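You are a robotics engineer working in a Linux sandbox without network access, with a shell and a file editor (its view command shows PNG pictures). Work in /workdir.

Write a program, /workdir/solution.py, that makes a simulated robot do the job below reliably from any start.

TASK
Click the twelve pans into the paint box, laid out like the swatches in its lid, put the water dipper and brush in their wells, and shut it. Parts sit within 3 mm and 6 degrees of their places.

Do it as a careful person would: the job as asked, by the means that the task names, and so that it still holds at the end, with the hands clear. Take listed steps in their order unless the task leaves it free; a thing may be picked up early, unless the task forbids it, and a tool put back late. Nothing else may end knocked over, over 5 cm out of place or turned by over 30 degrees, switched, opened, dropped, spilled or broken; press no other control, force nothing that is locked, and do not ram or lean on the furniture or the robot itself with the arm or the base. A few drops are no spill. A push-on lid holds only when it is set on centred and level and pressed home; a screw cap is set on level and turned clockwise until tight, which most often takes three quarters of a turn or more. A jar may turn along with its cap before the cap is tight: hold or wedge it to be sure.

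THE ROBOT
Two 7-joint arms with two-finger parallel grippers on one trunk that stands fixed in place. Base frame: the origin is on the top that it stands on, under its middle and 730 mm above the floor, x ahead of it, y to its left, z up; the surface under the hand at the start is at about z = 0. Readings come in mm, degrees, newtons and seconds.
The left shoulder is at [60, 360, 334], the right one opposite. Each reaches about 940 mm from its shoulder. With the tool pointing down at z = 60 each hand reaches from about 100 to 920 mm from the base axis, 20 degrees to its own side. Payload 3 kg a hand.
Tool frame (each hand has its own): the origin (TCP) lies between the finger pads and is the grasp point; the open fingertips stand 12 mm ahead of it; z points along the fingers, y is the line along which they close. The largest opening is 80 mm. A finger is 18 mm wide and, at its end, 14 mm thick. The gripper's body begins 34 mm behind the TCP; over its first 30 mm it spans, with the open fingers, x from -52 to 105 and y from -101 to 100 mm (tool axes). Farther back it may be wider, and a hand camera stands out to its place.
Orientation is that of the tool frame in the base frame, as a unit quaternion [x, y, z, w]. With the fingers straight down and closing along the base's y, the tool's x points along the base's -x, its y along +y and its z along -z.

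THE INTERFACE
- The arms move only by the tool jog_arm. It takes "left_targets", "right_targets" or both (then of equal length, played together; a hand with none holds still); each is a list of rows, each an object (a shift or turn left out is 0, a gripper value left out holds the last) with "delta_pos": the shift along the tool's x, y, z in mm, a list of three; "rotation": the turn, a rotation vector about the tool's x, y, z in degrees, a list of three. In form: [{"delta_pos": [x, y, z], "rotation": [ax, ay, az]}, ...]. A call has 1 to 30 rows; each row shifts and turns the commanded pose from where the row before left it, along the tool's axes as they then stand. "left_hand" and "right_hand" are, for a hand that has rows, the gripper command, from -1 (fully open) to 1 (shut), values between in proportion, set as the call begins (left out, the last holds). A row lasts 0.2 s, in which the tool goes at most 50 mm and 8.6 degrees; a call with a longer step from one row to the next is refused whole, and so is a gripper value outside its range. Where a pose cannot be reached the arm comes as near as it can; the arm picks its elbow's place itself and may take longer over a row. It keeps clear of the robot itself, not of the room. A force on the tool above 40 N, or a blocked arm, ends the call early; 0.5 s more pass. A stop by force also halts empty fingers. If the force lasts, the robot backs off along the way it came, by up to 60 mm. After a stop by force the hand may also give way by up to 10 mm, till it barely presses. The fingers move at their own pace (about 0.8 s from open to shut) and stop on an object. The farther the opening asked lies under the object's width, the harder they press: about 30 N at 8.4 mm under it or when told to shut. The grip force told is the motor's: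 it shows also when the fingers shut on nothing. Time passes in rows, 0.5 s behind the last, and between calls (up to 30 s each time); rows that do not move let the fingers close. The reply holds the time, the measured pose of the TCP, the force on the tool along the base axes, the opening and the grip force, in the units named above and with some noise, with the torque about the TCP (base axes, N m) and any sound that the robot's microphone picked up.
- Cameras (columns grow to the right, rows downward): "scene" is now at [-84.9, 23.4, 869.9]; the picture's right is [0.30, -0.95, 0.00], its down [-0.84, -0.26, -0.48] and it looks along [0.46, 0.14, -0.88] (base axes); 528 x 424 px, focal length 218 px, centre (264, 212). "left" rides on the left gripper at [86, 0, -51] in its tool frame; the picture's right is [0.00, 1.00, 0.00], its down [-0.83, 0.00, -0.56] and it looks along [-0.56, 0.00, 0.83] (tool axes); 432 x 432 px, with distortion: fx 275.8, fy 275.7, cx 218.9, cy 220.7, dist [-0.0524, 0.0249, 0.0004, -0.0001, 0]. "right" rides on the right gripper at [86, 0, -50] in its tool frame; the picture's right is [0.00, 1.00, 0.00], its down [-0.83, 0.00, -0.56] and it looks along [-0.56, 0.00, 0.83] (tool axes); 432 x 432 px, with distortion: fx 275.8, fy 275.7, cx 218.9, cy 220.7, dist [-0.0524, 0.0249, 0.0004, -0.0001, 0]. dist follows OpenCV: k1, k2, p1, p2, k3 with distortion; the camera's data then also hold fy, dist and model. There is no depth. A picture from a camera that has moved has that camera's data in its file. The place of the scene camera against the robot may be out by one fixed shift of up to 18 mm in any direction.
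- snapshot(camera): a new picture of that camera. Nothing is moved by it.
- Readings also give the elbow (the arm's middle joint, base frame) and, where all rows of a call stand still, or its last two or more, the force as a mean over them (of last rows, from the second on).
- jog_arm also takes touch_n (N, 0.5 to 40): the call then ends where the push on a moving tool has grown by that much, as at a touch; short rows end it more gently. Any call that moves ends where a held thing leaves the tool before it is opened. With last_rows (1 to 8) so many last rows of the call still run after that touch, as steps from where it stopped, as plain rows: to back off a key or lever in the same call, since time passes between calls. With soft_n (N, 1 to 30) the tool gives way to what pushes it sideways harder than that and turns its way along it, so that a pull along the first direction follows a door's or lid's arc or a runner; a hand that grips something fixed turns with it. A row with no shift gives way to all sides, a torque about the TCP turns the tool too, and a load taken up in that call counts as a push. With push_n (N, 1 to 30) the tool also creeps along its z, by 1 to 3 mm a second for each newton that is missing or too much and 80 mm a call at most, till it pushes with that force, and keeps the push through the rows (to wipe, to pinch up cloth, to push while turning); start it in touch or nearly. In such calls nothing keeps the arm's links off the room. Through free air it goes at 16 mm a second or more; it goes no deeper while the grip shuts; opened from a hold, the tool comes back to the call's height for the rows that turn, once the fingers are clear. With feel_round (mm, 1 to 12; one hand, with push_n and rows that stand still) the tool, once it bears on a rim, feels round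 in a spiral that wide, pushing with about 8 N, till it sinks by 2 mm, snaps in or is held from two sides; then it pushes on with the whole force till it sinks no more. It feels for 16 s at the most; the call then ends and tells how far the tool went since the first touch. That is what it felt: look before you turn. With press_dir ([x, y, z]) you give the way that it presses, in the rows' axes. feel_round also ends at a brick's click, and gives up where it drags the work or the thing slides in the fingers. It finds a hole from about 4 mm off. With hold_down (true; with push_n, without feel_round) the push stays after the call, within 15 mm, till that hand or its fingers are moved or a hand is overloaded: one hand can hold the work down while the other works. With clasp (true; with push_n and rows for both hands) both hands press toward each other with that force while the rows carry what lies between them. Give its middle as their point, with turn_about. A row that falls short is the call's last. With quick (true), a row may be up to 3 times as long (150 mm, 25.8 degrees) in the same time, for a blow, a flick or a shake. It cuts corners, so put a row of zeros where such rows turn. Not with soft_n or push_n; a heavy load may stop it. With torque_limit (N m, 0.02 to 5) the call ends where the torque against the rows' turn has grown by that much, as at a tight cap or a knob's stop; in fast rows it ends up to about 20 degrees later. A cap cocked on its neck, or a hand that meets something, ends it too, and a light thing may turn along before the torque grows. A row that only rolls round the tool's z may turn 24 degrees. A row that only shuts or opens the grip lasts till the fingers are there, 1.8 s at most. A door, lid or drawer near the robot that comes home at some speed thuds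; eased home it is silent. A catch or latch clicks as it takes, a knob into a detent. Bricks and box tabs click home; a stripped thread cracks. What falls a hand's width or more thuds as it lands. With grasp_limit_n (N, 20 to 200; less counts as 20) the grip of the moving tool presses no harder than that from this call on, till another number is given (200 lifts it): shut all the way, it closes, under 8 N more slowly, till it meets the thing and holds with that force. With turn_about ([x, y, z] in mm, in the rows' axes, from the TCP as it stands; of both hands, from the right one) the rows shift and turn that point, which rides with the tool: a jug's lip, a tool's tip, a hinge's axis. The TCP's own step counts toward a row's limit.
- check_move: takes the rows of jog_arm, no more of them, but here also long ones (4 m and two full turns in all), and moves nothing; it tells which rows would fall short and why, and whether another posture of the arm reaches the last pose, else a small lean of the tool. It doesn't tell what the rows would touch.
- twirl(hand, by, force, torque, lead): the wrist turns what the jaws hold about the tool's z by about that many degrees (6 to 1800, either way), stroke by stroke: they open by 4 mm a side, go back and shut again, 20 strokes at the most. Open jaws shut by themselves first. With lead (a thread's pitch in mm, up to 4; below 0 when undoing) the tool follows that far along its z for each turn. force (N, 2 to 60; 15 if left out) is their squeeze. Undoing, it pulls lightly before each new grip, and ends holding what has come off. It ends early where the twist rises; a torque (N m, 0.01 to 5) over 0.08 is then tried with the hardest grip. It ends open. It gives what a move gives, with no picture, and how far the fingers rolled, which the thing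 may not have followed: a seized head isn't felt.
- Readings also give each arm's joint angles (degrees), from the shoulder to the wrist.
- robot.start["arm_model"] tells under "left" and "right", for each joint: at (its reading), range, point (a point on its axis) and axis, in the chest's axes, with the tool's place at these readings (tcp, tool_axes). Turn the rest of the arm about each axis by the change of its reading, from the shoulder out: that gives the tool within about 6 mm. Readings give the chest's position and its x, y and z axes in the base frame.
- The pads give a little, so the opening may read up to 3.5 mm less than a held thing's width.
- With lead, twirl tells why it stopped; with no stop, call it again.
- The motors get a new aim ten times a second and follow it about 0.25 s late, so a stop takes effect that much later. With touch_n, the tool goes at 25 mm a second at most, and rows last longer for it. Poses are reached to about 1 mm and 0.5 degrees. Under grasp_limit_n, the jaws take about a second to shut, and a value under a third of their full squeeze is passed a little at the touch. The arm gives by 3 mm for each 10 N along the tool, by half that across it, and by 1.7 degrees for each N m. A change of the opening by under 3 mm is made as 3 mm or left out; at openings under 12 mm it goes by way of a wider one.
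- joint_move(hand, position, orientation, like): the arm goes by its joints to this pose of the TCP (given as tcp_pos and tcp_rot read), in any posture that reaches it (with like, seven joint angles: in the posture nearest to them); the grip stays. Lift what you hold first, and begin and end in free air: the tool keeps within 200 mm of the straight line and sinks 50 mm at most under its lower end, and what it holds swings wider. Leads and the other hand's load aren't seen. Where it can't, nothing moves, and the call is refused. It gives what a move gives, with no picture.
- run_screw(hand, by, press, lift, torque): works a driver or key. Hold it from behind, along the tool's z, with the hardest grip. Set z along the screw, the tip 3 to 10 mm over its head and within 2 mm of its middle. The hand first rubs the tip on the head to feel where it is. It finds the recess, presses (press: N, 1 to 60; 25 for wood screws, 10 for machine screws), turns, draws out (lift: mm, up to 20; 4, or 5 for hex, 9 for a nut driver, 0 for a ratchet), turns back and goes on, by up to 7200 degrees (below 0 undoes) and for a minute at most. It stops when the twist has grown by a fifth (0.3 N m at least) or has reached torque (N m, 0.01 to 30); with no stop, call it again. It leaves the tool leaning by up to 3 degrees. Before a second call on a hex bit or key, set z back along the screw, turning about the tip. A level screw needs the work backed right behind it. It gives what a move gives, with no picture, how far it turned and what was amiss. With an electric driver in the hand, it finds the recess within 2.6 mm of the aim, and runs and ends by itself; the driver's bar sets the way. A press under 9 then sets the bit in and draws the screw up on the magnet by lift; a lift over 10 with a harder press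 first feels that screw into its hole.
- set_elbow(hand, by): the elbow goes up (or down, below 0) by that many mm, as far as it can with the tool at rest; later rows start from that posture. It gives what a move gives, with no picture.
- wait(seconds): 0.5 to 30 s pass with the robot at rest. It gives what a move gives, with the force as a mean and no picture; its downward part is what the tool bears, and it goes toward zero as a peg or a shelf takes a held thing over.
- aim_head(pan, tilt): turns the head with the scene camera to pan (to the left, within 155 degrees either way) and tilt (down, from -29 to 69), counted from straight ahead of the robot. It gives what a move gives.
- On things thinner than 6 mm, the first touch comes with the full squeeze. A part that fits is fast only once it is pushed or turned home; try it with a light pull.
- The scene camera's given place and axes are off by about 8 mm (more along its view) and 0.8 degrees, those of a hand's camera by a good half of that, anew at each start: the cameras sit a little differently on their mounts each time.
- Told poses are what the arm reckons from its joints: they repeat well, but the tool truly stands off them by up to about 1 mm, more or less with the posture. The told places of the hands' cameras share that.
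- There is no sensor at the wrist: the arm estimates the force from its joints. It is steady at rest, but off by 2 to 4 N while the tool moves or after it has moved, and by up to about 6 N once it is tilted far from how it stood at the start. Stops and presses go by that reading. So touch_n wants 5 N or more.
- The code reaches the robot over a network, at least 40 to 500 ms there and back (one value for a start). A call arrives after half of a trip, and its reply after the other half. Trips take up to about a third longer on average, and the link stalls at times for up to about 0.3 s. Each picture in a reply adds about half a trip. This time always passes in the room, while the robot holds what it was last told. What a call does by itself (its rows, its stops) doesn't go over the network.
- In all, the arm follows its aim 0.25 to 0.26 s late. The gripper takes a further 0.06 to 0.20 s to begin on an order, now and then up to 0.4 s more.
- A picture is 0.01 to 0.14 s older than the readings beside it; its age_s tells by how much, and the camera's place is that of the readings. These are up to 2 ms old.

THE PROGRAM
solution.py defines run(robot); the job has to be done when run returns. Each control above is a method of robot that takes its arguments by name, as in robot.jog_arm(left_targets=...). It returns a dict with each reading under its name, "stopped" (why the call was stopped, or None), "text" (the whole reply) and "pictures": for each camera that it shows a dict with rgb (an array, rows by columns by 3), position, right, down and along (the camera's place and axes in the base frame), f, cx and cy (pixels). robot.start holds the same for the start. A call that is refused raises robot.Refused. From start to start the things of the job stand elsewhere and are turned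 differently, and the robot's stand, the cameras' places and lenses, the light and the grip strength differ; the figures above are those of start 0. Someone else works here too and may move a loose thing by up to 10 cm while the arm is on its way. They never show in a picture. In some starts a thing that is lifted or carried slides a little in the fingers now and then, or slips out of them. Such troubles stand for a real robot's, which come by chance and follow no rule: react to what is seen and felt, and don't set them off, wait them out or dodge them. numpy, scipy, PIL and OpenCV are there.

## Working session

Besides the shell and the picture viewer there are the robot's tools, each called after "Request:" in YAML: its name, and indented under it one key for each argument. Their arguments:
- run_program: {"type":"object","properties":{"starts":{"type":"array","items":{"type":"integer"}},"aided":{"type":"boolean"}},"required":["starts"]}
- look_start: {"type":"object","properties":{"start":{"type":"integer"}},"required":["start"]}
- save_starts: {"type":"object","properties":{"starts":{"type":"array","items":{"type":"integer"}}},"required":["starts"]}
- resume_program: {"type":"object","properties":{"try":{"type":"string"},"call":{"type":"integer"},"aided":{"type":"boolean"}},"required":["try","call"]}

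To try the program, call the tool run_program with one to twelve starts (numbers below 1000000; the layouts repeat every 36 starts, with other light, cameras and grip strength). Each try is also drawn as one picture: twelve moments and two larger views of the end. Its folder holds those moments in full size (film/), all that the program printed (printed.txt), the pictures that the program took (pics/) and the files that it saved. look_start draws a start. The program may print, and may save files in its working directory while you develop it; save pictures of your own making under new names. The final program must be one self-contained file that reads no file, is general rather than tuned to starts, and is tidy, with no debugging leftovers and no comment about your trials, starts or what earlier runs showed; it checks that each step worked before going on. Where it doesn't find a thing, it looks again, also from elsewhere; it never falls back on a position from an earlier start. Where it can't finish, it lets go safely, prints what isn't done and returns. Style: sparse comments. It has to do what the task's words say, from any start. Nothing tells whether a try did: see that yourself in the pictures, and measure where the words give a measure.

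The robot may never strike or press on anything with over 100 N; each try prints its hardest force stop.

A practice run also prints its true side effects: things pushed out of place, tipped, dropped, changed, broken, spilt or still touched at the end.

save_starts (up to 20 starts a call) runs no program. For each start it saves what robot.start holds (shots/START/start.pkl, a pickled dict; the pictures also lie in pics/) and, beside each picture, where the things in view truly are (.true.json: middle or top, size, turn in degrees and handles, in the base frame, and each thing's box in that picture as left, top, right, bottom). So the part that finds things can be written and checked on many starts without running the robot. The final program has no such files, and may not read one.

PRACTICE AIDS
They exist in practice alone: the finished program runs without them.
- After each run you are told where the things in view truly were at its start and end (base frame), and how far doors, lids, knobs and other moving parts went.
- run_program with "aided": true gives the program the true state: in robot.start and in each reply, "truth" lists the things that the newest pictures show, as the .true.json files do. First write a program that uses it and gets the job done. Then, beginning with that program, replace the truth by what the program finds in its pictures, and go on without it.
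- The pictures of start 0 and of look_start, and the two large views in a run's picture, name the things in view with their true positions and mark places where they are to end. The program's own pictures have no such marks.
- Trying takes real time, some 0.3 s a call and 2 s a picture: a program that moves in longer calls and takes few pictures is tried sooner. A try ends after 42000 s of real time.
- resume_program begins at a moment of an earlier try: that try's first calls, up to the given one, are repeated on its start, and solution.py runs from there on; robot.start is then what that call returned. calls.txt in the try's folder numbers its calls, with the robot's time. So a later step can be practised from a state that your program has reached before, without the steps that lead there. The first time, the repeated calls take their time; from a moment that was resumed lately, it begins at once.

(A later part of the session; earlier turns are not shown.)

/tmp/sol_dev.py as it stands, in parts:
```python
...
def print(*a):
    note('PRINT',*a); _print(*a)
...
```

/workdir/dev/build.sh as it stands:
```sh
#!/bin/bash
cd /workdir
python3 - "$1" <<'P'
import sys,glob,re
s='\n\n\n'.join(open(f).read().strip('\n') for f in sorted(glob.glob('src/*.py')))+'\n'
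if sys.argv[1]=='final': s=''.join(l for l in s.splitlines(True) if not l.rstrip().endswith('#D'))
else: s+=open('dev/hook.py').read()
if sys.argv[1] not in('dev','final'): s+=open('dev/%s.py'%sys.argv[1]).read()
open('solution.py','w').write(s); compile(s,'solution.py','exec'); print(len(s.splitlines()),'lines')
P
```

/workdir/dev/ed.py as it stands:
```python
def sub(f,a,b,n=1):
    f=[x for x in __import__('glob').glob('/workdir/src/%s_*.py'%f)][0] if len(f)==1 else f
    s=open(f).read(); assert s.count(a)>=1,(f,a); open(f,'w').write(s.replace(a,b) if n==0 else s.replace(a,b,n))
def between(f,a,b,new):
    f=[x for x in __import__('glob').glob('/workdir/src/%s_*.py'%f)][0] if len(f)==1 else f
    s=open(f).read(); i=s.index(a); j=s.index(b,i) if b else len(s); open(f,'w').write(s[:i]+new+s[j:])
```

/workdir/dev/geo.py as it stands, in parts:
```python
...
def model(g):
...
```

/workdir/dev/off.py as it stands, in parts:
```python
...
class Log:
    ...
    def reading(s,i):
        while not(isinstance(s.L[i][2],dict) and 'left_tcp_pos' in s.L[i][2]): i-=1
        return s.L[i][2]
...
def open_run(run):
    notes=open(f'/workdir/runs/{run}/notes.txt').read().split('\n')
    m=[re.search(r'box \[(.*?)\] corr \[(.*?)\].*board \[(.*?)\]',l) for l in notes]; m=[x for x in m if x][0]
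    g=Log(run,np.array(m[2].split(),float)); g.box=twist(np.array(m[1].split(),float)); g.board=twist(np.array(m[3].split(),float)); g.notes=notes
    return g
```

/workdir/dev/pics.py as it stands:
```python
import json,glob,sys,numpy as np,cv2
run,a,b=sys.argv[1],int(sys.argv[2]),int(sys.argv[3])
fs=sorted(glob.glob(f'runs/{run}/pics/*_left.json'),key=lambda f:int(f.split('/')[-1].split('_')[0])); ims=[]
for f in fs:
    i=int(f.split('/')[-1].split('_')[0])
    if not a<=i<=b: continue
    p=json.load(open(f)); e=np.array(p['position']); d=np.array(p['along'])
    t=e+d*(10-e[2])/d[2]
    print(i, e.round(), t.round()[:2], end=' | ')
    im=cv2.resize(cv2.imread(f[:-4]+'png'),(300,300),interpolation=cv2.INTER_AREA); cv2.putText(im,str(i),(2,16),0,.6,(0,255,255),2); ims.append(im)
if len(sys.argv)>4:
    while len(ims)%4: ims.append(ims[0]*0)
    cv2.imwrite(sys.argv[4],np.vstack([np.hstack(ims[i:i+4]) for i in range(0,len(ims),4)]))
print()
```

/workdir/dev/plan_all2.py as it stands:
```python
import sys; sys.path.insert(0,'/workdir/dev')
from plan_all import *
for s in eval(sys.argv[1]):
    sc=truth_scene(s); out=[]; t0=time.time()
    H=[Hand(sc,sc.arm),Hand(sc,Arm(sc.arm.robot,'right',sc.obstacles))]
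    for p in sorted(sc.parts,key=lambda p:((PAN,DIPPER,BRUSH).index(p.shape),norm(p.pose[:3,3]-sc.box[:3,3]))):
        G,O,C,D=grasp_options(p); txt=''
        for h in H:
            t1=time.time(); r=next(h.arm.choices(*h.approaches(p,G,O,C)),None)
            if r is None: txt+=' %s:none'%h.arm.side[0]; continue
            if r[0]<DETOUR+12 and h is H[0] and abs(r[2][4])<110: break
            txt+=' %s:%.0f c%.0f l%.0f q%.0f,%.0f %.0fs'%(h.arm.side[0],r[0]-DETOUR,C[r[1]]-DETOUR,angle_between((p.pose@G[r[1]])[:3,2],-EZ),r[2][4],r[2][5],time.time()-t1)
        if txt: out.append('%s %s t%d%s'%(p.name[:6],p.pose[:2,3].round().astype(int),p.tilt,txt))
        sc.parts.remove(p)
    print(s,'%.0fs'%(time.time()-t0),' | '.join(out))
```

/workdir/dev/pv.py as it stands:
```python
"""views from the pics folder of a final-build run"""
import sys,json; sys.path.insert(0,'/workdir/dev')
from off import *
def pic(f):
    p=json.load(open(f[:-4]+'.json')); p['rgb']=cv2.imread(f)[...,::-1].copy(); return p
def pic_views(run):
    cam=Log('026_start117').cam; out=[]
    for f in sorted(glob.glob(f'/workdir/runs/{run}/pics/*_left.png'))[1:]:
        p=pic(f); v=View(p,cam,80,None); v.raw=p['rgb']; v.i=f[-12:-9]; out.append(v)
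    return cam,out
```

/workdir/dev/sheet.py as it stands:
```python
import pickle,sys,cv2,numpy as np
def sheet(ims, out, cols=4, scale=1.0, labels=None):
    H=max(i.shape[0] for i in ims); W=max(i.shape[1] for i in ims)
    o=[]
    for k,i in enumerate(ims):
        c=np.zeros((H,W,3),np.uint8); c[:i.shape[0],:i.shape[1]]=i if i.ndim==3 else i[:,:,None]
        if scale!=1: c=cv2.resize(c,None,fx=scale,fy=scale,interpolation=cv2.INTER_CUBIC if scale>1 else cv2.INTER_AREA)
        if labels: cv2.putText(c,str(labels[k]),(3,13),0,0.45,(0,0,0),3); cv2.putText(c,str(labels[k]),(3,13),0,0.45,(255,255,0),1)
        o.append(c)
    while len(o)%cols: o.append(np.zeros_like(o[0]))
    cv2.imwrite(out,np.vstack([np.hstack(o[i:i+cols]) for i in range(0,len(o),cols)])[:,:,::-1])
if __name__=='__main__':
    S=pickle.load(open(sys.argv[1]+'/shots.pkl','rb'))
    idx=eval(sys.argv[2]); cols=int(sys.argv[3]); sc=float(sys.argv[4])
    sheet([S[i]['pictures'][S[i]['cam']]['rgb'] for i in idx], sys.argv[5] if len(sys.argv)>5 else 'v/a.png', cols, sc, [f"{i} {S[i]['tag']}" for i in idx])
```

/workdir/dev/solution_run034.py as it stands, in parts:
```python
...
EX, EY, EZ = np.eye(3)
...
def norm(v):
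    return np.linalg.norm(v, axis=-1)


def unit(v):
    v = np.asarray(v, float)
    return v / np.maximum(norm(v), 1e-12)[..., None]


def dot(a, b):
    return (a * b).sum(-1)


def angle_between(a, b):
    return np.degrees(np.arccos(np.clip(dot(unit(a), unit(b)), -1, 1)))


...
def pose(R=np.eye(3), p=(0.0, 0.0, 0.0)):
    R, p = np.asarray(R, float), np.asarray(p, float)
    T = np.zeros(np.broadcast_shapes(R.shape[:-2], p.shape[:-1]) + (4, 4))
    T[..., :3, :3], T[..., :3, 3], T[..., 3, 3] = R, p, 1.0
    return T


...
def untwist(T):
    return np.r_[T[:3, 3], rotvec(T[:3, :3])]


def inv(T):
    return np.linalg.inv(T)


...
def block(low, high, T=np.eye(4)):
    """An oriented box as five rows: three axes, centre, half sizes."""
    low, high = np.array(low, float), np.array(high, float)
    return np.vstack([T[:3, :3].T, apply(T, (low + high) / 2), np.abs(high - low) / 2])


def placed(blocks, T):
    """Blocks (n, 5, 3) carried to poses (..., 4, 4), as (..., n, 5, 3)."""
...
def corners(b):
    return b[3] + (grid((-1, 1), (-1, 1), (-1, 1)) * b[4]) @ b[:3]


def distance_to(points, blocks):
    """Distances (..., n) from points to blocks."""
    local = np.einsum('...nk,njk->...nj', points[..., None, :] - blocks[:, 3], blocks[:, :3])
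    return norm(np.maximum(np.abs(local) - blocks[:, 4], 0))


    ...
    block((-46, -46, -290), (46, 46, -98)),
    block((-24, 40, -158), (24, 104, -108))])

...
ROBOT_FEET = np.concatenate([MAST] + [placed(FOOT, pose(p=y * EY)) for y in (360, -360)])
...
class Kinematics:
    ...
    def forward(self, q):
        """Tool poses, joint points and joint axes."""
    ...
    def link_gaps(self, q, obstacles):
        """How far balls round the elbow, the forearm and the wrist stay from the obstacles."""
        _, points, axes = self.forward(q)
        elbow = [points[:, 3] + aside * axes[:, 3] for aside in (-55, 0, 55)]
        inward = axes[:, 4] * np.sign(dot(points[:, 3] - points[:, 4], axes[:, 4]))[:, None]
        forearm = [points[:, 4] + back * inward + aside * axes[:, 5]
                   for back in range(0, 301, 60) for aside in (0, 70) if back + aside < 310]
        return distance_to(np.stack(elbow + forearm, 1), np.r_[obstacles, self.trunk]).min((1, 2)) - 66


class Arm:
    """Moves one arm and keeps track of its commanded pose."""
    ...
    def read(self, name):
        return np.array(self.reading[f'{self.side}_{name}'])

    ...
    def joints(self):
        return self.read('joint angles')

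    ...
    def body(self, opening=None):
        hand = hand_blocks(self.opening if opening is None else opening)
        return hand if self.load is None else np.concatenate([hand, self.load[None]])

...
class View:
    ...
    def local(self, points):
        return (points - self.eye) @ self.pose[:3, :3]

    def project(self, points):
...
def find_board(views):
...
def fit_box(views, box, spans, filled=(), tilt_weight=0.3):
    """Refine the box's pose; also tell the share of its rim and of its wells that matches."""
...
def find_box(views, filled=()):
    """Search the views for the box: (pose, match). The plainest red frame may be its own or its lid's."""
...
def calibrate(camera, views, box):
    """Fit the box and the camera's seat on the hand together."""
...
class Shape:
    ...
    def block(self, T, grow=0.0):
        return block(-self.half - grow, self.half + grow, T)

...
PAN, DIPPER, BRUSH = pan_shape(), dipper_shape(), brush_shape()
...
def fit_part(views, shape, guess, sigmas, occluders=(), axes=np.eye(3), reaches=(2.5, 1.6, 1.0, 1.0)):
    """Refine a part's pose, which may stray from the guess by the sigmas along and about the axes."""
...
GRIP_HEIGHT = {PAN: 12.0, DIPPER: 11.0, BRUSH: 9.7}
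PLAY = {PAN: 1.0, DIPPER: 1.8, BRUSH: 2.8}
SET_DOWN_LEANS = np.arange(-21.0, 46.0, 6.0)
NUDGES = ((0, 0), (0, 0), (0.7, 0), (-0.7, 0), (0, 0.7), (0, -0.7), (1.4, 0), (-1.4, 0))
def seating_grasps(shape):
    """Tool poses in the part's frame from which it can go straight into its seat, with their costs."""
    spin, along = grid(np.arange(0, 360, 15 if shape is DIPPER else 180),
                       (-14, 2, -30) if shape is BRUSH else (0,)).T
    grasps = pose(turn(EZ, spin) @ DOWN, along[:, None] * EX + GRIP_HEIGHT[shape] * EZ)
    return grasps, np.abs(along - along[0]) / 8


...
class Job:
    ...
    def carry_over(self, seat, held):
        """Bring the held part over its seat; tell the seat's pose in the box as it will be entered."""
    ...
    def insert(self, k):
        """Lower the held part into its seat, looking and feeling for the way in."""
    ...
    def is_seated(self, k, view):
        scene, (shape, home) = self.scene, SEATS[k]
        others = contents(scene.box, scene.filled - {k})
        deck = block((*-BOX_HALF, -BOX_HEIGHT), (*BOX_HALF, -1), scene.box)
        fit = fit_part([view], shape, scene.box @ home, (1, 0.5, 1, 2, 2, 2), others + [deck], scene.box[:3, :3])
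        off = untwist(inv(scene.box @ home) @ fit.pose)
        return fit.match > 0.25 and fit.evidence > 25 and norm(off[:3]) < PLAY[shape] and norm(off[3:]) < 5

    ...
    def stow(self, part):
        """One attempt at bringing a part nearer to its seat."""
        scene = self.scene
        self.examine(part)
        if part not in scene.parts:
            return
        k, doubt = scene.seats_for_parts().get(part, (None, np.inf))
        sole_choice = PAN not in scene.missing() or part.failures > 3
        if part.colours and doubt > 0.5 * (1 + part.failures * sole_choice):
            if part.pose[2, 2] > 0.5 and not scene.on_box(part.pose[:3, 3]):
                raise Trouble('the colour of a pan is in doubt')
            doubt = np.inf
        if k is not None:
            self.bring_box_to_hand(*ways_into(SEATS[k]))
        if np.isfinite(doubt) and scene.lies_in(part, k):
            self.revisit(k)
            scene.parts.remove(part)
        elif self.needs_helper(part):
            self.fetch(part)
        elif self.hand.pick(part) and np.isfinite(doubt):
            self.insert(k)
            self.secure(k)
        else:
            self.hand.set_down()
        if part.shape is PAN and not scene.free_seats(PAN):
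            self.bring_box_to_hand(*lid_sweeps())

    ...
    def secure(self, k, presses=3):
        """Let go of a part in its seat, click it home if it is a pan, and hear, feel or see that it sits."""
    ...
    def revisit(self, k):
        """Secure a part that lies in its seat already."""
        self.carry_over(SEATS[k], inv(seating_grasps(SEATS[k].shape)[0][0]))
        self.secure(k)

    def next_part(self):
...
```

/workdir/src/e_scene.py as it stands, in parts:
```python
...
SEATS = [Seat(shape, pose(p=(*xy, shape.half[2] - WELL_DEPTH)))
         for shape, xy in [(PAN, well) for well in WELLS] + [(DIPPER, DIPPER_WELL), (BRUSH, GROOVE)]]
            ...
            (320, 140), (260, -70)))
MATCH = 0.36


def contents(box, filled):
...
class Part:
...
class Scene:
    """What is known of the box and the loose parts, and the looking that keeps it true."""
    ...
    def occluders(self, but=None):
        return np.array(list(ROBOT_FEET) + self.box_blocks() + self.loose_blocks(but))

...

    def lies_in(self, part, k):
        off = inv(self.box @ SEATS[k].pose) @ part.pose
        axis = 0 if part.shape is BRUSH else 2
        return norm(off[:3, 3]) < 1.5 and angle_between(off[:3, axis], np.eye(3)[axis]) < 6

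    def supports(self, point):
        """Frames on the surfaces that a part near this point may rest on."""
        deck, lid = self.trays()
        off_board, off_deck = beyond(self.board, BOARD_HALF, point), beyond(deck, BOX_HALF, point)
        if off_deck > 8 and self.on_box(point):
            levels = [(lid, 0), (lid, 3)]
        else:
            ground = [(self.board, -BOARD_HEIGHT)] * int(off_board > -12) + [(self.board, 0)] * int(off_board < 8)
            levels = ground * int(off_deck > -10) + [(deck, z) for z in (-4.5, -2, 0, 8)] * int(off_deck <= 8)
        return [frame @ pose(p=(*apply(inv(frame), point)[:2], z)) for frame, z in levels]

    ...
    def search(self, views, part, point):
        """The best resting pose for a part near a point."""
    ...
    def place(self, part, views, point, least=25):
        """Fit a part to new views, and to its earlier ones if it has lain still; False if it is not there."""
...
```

```bash
cd /workdir && nproc && (for k in 0 1 2 3; do OMP_NUM_THREADS=1 python3 dev/plan_all2.py "range($k,36,4)" > /tmp/old$k.txt & done; wait) && python3 - <<'P'
import sys; sys.path.insert(0,'dev')
from ed import *
sub('b','forearm = [points[:, 4] + back * inward + aside * axes[:, 5]','forearm = [points[:, 4] + back * inward - aside * axes[:, 5]')
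P
(for k in 0 1 2 3; do OMP_NUM_THREADS=1 python3 dev/plan_all2.py "range($k,36,4)" > /tmp/new$k.txt & done; wait); f(){ cat $@ | sed 's/ [0-9]*s\b//g' | sort -n; }; diff <(f /tmp/old?.txt) <(f /tmp/new?.txt)
cat > /tmp/e.py <<'P'
import sys; sys.path.insert(0,'/workdir/dev')
from pv import *
import off
g=open_run('035_start167'); arm=g.arm
ims=[]
for p,rd in ((pic('runs/036_start167/pics/789_scene.png'),g.reading(715)),(g.L[0][2]['pictures']['scene'],g.L[0][2])):
    v=View(p,g.cam,80,None); v.pose=v.told; v.eye=v.pose[:3,3]
    k=2.4; M=np.array([[k,0,0],[0,k,0.]]); im=cv2.warpAffine(p['rgb'],M,(1267,680),flags=cv2.INTER_CUBIC)
    for side in ('left','right'):
        a=Arm(g.robot,side,None); a.reading=rd; got=[]
        real=off.distance_to
        off.distance_to=lambda P,B:(got.append(P),real(P,B))[1]
        a.model.link_gaps(a.joints[None],ROBOT_FEET); off.distance_to=real
        m=np.zeros(im.shape[:2],np.uint8)
        for P in got[0][0]:
            cv2.circle(m,tuple(np.round(k*v.project(P[None])[0]).astype(int)),int(k*66*v.focal[0]/v.local(P)[2]),1,-1)
        for b in placed(a.body(),a.tool):
            cv2.fillConvexPoly(m,cv2.convexHull(np.round(k*v.project(corners(b))).astype(np.int32)),1)
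        cv2.drawContours(im,cv2.findContours(m,cv2.RETR_LIST,cv2.CHAIN_APPROX_NONE)[0],-1,(0,255,255),1)
    ims.append(im)
cv2.imwrite('v/a.png',np.vstack(ims)[...,::-1])
P
python3 /tmp/e.py
```

```text
2
2c2
< 1 purple [64 57] t25 l:33 c16 l25 q-137,18 r:29 c27 l40 q-12,61
---
> 1 purple [64 57] t25 l:33 c16 l25 q-137,18 r:-7 c-12 l25 q-30,58
7c7
< 6 teal p [67 96] t29 l:15 c3 l14 q-105,10 r:15 c12 l32 q-19,64
---
> 6 teal p [67 96] t29 l:12 c3 l14 q-105,10 r:8 c3 l18 q-38,51
9c9
< 8 teal p [166 182] t25 l:13 c8 l28 q-25,36 r:5 c3 l3 q-39,38
---
> 8 teal p [166 182] t25 l:13 c8 l28 q-25,36 r:4 c3 l3 q-6,31
11,12c11,12
< 10 
< 11 teal p [ 56 134] t90 l:37 c32 l45 q61,45 r:36 c30 l23 q-25,30
---
> 10 beige  [890  72] t0 l:12 c7 l45 q-31,18 r:none
> 11 teal p [ 56 134] t90 l:37 c32 l45 q61,45 r:23 c20 l0 q-41,28
15,16c15,16
< 14 waterc [865 -46] t0 l:none r:10 c4 l38 q72,43
< 15 gray p [904 183] t31 l:21 c17 l31 q-13,21 r:none | waterc [835 -37] t0 l:29 c24 l45 q-33,28 r:5 c3 l23 q11,32
---
> 14 waterc [865 -46] t0 l:none r:17 c11 l23 q26,35
> 15 gray p [904 183] t31 l:21 c17 l31 q-13,21 r:none | waterc [835 -37] t0 l:29 c24 l45 q-33,28 r:5 c2 l15 q23,46
25,26c25,26
< 24 orange [164 180] t24 l:24 c19 l26 q-11,36 r:10 c8 l6 q-41,42
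< 25 gray p [909 110] t0 l:13 c8 l45 q-27,11 r:none
---
> 24 orange [164 180] t24 l:24 c19 l26 q-11,36 r:10 c8 l6 q-8,34
> 25 gray p [909 110] t0 l:14 c8 l45 q-27,11 r:none
28c28
< 27 teal p [122 110] t0 l:12 c6 l45 q83,46 r:-9 c-12 l0 q-40,26 | orange [ 71 103] t0 l:16 c13 l45 q56,47 r:10 c3 l7 q-60,18
---
> 27 teal p [122 110] t0 l:12 c6 l45 q83,46 r:-10 c-12 l0 q-11,20 | orange [ 71 103] t0 l:16 c13 l45 q56,47 r:7 c2 l0 q-44,26
35,36c35,36
< 34 waterc [782 -24] t0 l:23 c19 l15 q-10,53 r:9 c7 l22 q35,41
< 35 waterc [862 -14] t0 l:38 c31 l37 q-18,16 r:15 c7 l38 q72,31
---
> 34 waterc [782 -24] t0 l:23 c19 l15 q-10,53 r:10 c8 l0 q-0,56
> 35 waterc [862 -14] t0 l:none r:31 c22 l30 q41,25
```

View /workdir/v/a.png

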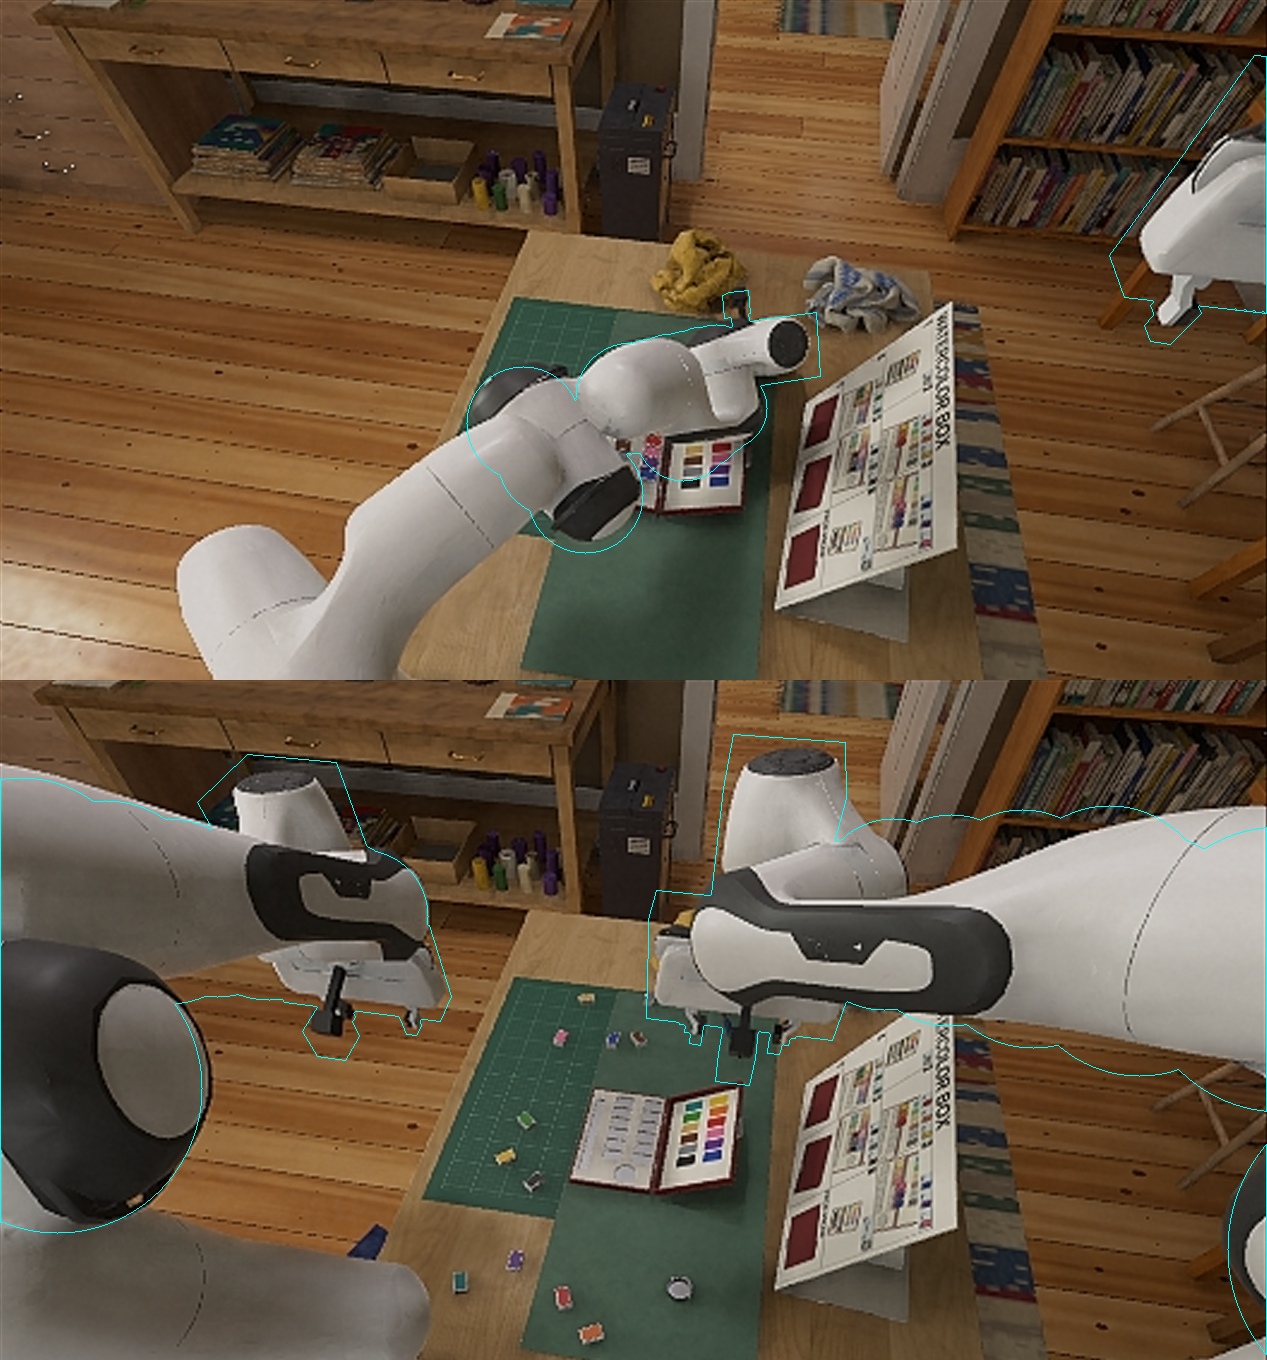

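```bash
cd /workdir && python3 - <<'P'
import sys; sys.path.insert(0,'dev')
from ed import *
between('b','        inward = axes[:, 4]','        return distance_to(np.stack(elbow','''        handedness = -np.sign(self.shoulder[1])
        forearm = [points[:, 4] + handedness * (aside * axes[:, 5] - back * axes[:, 4])
                   for back in range(0, 301, 60) for aside in (0, 70) if back + aside < 310]
''')
P
sed -i 's/k=2.4;/k=1.6;/; s/(1267,680)/(845,450)/' /tmp/e.py; python3 /tmp/e.py
(for k in 0 1; do OMP_NUM_THREADS=1 python3 dev/plan_all2.py "range($k,36,2)" > /tmp/nw$k.txt & done; wait); f(){ cat $@ | sed 's/ [0-9]*s\b//g' | sort -n; }; diff <(f /tmp/old?.txt) <(f /tmp/nw?.txt); dev/build.sh dev
```

```text
7c7
< 6 teal p [67 96] t29 l:15 c3 l14 q-105,10 r:15 c12 l32 q-19,64
---
> 6 teal p [67 96] t29 l:12 c3 l14 q-105,10 r:15 c12 l32 q-19,64
11c11
< 10 
---
> 10 beige  [890  72] t0 l:12 c7 l45 q-31,18 r:none
26c26
< 25 gray p [909 110] t0 l:13 c8 l45 q-27,11 r:none
---
> 25 gray p [909 110] t0 l:14 c8 l45 q-27,11 r:none
36c36
< 35 waterc [862 -14] t0 l:38 c31 l37 q-18,16 r:15 c7 l38 q72,31
---
> 35 waterc [862 -14] t0 l:none r:15 c7 l38 q72,31
2036 lines
```

View /workdir/v/a.png

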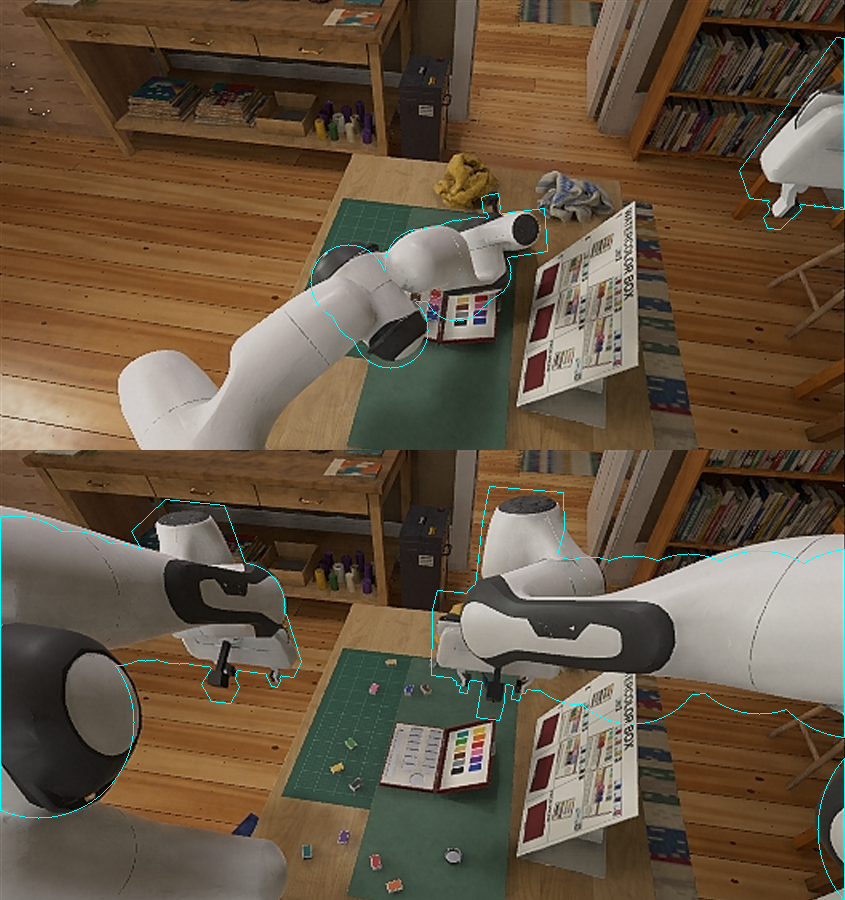

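```bash
cd /workdir && python3 - <<'P'
import sys; sys.path.insert(0,'dev')
from ed import *
sub('a','block((-24, 40, -158), (24, 104, -108))])','block((-24, -104, -158), (24, 104, -108))])')
from off import *
g=open_run('035_start167'); s=g.L[0][2]; eye=np.array(s['pictures']['scene']['position'])
for side in('left','right'):
    a=Arm(g.robot,side,None); T,p,ax=a.model.forward(a.joints[None]); h=-np.sign(a.model.shoulder[1])
    print(side,dot(h*ax[0,5],unit(eye-p[0,4])),dot(-h*ax[0,4],unit(p[0,3]-p[0,4])))
P
(for k in 0 1; do OMP_NUM_THREADS=1 python3 dev/plan_all2.py "range($k,36,2)" > /tmp/nx$k.txt & done; wait); f(){ cat $@ | sed 's/ [0-9]*s\b//g' | sort -n; }; diff <(f /tmp/nw?.txt) <(f /tmp/nx?.txt); dev/build.sh dev
grep -v "jog_arm$\|joint_move$\|wait$\|snapshot$\|check_move$" runs/034_start161/calls.txt | head; python3 dev/pics.py 034_start161 780 1300
```

```text
left 0.41302903347883163 0.9777300618254985
right 0.6326191748745245 0.9776412361240898
2036 lines
791 [519.  56. 122.] [595.  57.] | 796 [223. -34. 168.] [222. -33.] | 801 [228.  54. 119.] [227. -19.] | 812 [567.  78. 108.] [500.  77.] | 822 [566.  77. 133.] [482.  76.] | 826 [844. -87. 200.] [846. -88.] | 831 [826. -69. 150.] [831. -75.] | 848 [280. -39. 202.] [278. -34.] | 854 [244.  26. 114.] [279. -35.] | 866 [549.  97. 237.] [547.  96.] | 869 [564. 145. 259.] [561. 144.] | 872 [688. 144. 226.] [561. 143.] | 875 [500. 254. 225.] [562. 148.] | 878 [501.  40. 226.] [560. 150.] | 881 [457. 133. 191.] [552.  99.] | 884 [568.   1. 191.] [547. 104.] | 887 [626. 160. 193.] [543.  92.] | 890 [460. 115. 185.] [553. 150.] | 893 [621.  86. 185.] [541. 150.] | 897 [564. 238. 187.] [544. 136.] | 902 [550.  98. 238.] [548.  99.] | 905 [501.  66. 185.] [549. 154.] | 908 [642. 147. 185.] [539. 145.] | 911 [500.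 229. 185.] [549. 143.] | 924 [550. 101. 238.] [551. 103.] | 928 [566.  60. 186.] [550. 161.] | 931 [621. 210. 185.] [544. 148.] | 934 [459. 180. 185.] [552. 148.] | 947 [550. 101. 239.] [550. 102.] | 950 [620.  90. 187.] [544. 157.] | 953 [563. 240. 185.] [545. 142.] | 956 [460. 116. 185.] [553. 151.] | 960 [471.  56. 127.] [550.  55.] | 988 [466.  22. 124.] [543.  22.] | 993 [545.  63. 238.] [543.  62.] | 996 [545.  63. 238.] [543.  62.] | 999 [128. 110. 296.] [127. 112.] | 1002 [248. 339. 296.] [245. 341.] | 1005 [497. 341. 296.] [496. 343.] | 1008 [728. 332. 296.] [729. 335.] | 1011 [880. 162. 296.] [882. 164.] | 1014 [700. 112. 296.] [700. 115.] | 1017 [721. -68. 296.] [721. -67.] | 1020 [490. -47. 296.] [492. -47.] | 1023 [319. 141. 296.] [317. 143.] | 1026 [258. -68. 296.] [260. -66.] | 1030 [198. 230. 296.] [196. 231.] | 1033 [397. 270. 296.] [396. 271.] | 1036 [597. 271. 296.] [597. 273.] | 1039 [799. 252. 296.] [801. 254.] | 1042 [801.  12. 296.] [802.  13.] | 1045 [600.  12. 296.] [601.  13.] | 1048 [399.  12. 296.] [398.  15.] | 1051 [189.  22. 296.] [190.  24.] | 1054 [643.  68. 192.] [540.  69.] | 1057 [495. 151. 191.] [546.  63.] | 1060 [495. -20. 190.] [546.  70.] | 1063 [615. 171. 187.] [535. 105.] | 1066 [455. 145. 185.] [548. 112.] | 1069 [560.  20. 185.] [540. 119.] | 1075 [545.  63. 238.] [543.  63.] | 1078 [560. 204. 187.] [540. 102.] | 1081 [456.  81. 185.] [548. 116.] | 1084 [617.  52. 185.] [538. 115.] | 1097 [544.  63. 238.] [543.  63.] | 1100 [497. 195. 185.] [545. 108.] | 1103 [496.  34. 185.] [546. 122.] | 1107 [638. 111. 186.] [535. 109.] | 1116 [649. 109. 148.] [554. 109.] | 1120 [557.  49. 230.] [558.  50.] | 1124 [466.  17. 126.] [545.  17.] | 1148 [474.  58. 124.] [552.  56.] | 
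```

```bash
cd /workdir && python3 - <<'P'
import cv2,numpy as np
ims=[]
for i in (866,924,947,1075,1097,1116):
    im=cv2.imread(f'runs/034_start161/pics/{i}_left.png')[40:400,36:396].copy(); cv2.putText(im,str(i),(2,16),0,.6,(0,255,255),2); ims.append(im)
cv2.imwrite('v/a.png',np.vstack([np.hstack(ims[:3]),np.hstack(ims[3:])]))
P
ls runs/034_start161/pics | sort -n | tail -12 | tr '\n' ' '
```

```text
1103_left.json 1103_left.png 1107_left.json 1107_left.png 1116_left.json 1116_left.png 1120_left.json 1120_left.png 1124_left.json 1124_left.png 1148_left.json 1148_left.png 
```

View /workdir/v/a.png

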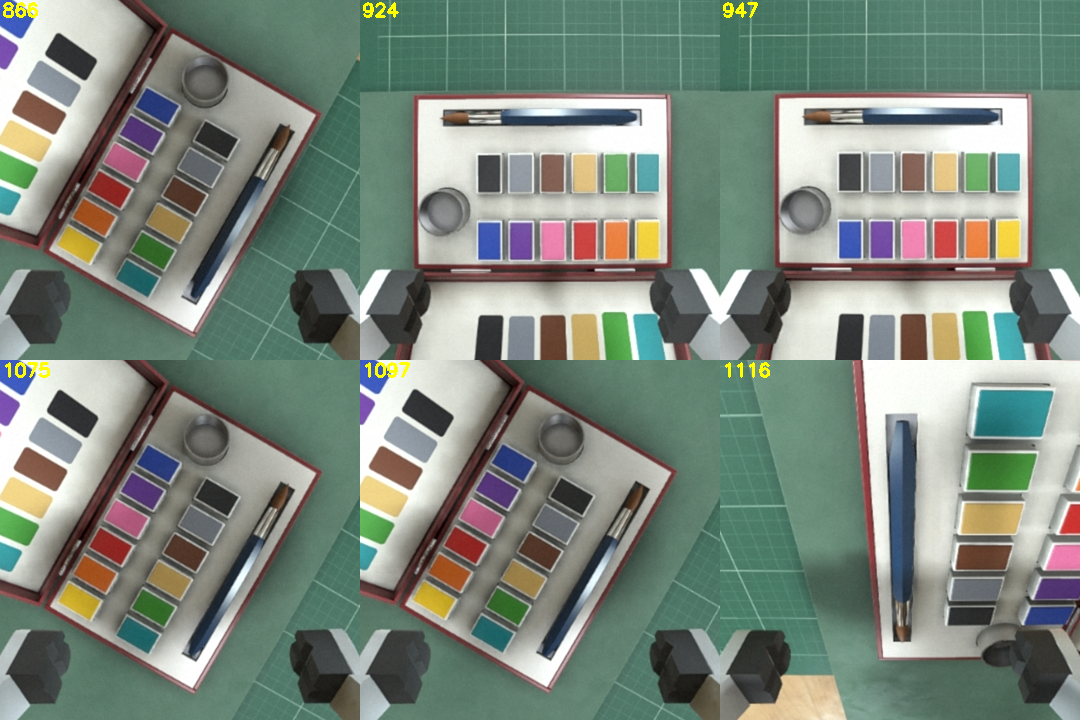

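```bash
cd /workdir && python3 - <<'P'
import sys; sys.path.insert(0,'dev')
from ed import *
sub('f','PLAY = {PAN: 1.0, DIPPER: 1.8, BRUSH: 2.8}\n','')
sub('e','MATCH = 0.36\n','MATCH = 0.36\nPLAY = {PAN: 1.0, DIPPER: 1.8, BRUSH: 2.8}\n')
sub('e','''        axis = 0 if part.shape is BRUSH else 2
        return norm(off[:3, 3]) < 1.5 and angle_between(off[:3, axis], np.eye(3)[axis]) < 6''',
'''        axis = EX if part.shape is BRUSH else EZ
        return norm(off[:3, 3]) < max(PLAY[part.shape], 1.5) and angle_between(off[:3, :3] @ axis, axis) < 6''')
P
cat > /tmp/g.py <<'P'
import sys; sys.path.insert(0,'/workdir/dev')
from pv import *
cam,vs=pic_views('034_start161')
fs=sorted(glob.glob('/workdir/runs/034_start161/pics/*_left.png'))[1:]
by={int(f.split('/')[-1].split('_')[0]):v for f,v in zip(fs,vs)}; vs=[by[k] for k in sorted(by)]
s1=vs[:8]; close=vs[8:14]
box,m=find_box(s1); box=calibrate(cam,close,box)
for v in vs: v.place(cam)
g=Log('026_start117'); sc=Scene(g.robot); sc.box=box; sc.board=find_board(s1); sc.filled=set(range(13))
for b,ids in ((866,(890,893,897)),(902,(905,908,911)),(924,(928,931,934)),(947,(950,953,956))):
    sc.box,m=fit_box([by[b]],sc.box,(30,16,8,4,2.5,2),sc.filled,3.0)
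    f=sc.search([by[i] for i in ids],Part(BRUSH),(sc.box@SEATS[13].pose)[:3,3])
    print(b,untwist(inv(sc.box@SEATS[13].pose)@f.pose),f[1:])
P
python3 /tmp/g.py; dev/build.sh dev
```

```text
866 [ 1.95 -0.54  2.41 -0.   -0.02  0.43] (np.float64(230.6570536326829), np.float64(0.47073294249738523))
902 [ 2.37 -0.56  2.64 -0.   -0.03  0.01] (np.float64(271.94529071715874), np.float64(0.5264420145707213))
924 [ 1.23 -0.15  2.51 -0.   -0.02 -0.08] (np.float64(292.66592956867294), np.float64(0.5562349197979921))
947 [ 1.3   0.19  1.3  -0.    0.01 -0.08] (np.float64(218.5905423350136), np.float64(0.5019364397187536))
2036 lines
```

```bash
cd /workdir && python3 - <<'P'
s=open('/tmp/g.py').read()
s=s[:s.index('for b,ids')]+'''
class J: scene=sc
for b,ids in ((866,(890,893,897)),(902,(905,908,911)),(924,(928,931,934)),(947,(950,953,956)),(1075,(1078,1081,1084)),(1097,(1100,1103,1107))):
    if b==1075: sc.box,_=find_box([by[b]],sc.filled)
    sc.box,m=fit_box([by[b]],sc.box,(30,16,8,4,2.5,2),sc.filled,3.0)
    V=[by[i] for i in ids]; b3,m=fit_box(V,sc.box,(4,2.5,2),sc.filled,3.0)
    f=sc.search(V,Part(BRUSH),(sc.box@SEATS[13].pose)[:3,3])
    f2=fit_part(V,BRUSH,b3@SEATS[13].pose,(2,1,2,1,2,2),sc.occluders(),b3[:3,:3])
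    print(b,'box3',untwist(inv(sc.box)@b3)[:3],'search',untwist(inv(b3@SEATS[13].pose)@f.pose)[:3],round(f.evidence),'from seat',untwist(inv(b3@SEATS[13].pose)@f2.pose),round(f2.evidence))
    Job.is_seated(J,13,by[b])
'''
exec(s)
P
```

```text
866 box3 [-0.65 -0.15  0.45] search [ 2.62 -0.39  1.89] 231 from seat [ 2.42 -0.41  1.77 -0.14 -0.16  0.39] 228
  seated 13 [ 1.04  0.06  1.15 -0.97  0.57 -0.19] [49.2   0.21]
902 box3 [ 0.01 -0.06  0.5 ] search [ 2.32 -0.52  1.94] 272 from seat [ 2.15 -0.45  1.88 -0.07 -0.28 -0.07] 273
  seated 13 [-0.08  0.17  0.33 -0.91  0.72 -0.17] [54.54  0.23]
924 box3 [-0.31 -0.37  0.54] search [1.53 0.21 1.8 ] 293 from seat [ 1.46  0.2   1.52 -0.1  -0.15 -0.09] 250
  seated 13 [ 0.85  0.25  0.61 -0.99  0.81  0.03] [95.03  0.26]
947 box3 [-0.52 -0.28  0.04] search [1.91 0.47 1.24] 219 from seat [ 1.45  0.37  1.79 -0.31 -0.13 -0.04] 240
  seated 13 [ 0.74  0.33  0.55 -0.05  0.81 -0.33] [102.4    0.48]
1075 box3 [-0.02 -0.19  0.48] search [0.84 0.35 1.94] 263 from seat [ 0.82  0.37  1.73 -0.37 -0.09  0.27] 271
  seated 13 [ 0.7   0.34  0.6  -1.06  0.78 -0.24] [111.02   0.49]
1097 box3 [-0.15  0.15  0.37] search [-0.02  0.47  0.87] 227 from seat [-0.17  0.29  1.41  0.02 -0.28 -0.48] 236
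  seated 13 [ 0.07  0.28  0.42 -1.02  0.32 -0.21] [117.87   0.56]
```

```bash
cd /workdir && python3 - <<'P'
import sys; sys.path.insert(0,'dev')
from ed import *
between('e','    def lies_in(self, part, k):','    def supports(self, point):','''    def lies_in(self, part, k):
        """Whether a part lies in a seat; the groove's edges hide how deep the brush lies."""
        off = inv(self.box @ SEATS[k].pose) @ part.pose
        axis, shift = (EX, off[:3, 3] * (1, 1, 0.4)) if part.shape is BRUSH else (EZ, off[:3, 3])
        return norm(shift) < max(PLAY[part.shape], 1.5) and angle_between(off[:3, :3] @ axis, axis) < 6

''')
sub('f','''scene.lies_in(part, k):
            self.revisit(k)
''','''scene.lies_in(part, k) and self.revisit(k):
''')
sub('f','''        """Secure a part that lies in its seat already."""
        self.carry_over(SEATS[k], inv(seating_grasps(SEATS[k].shape)[0][0]))
        self.secure(k)
''','''        """Secure a part that seems to lie in its seat already; False if it does not."""
        self.carry_over(SEATS[k], inv(seating_grasps(SEATS[k].shape)[0][0]))
        self.secure(k)
        return k in self.scene.filled
''')
P
dev/build.sh dev; python3 dev/lint.py
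```

```text
2037 lines
unused top: []
undefined y top
undefined i top
undefined x top
undefined well top
undefined shape top
undefined xy top
undefined _NOTES note
undefined REC note
undefined _print print
undefined _run run
longest 215
```

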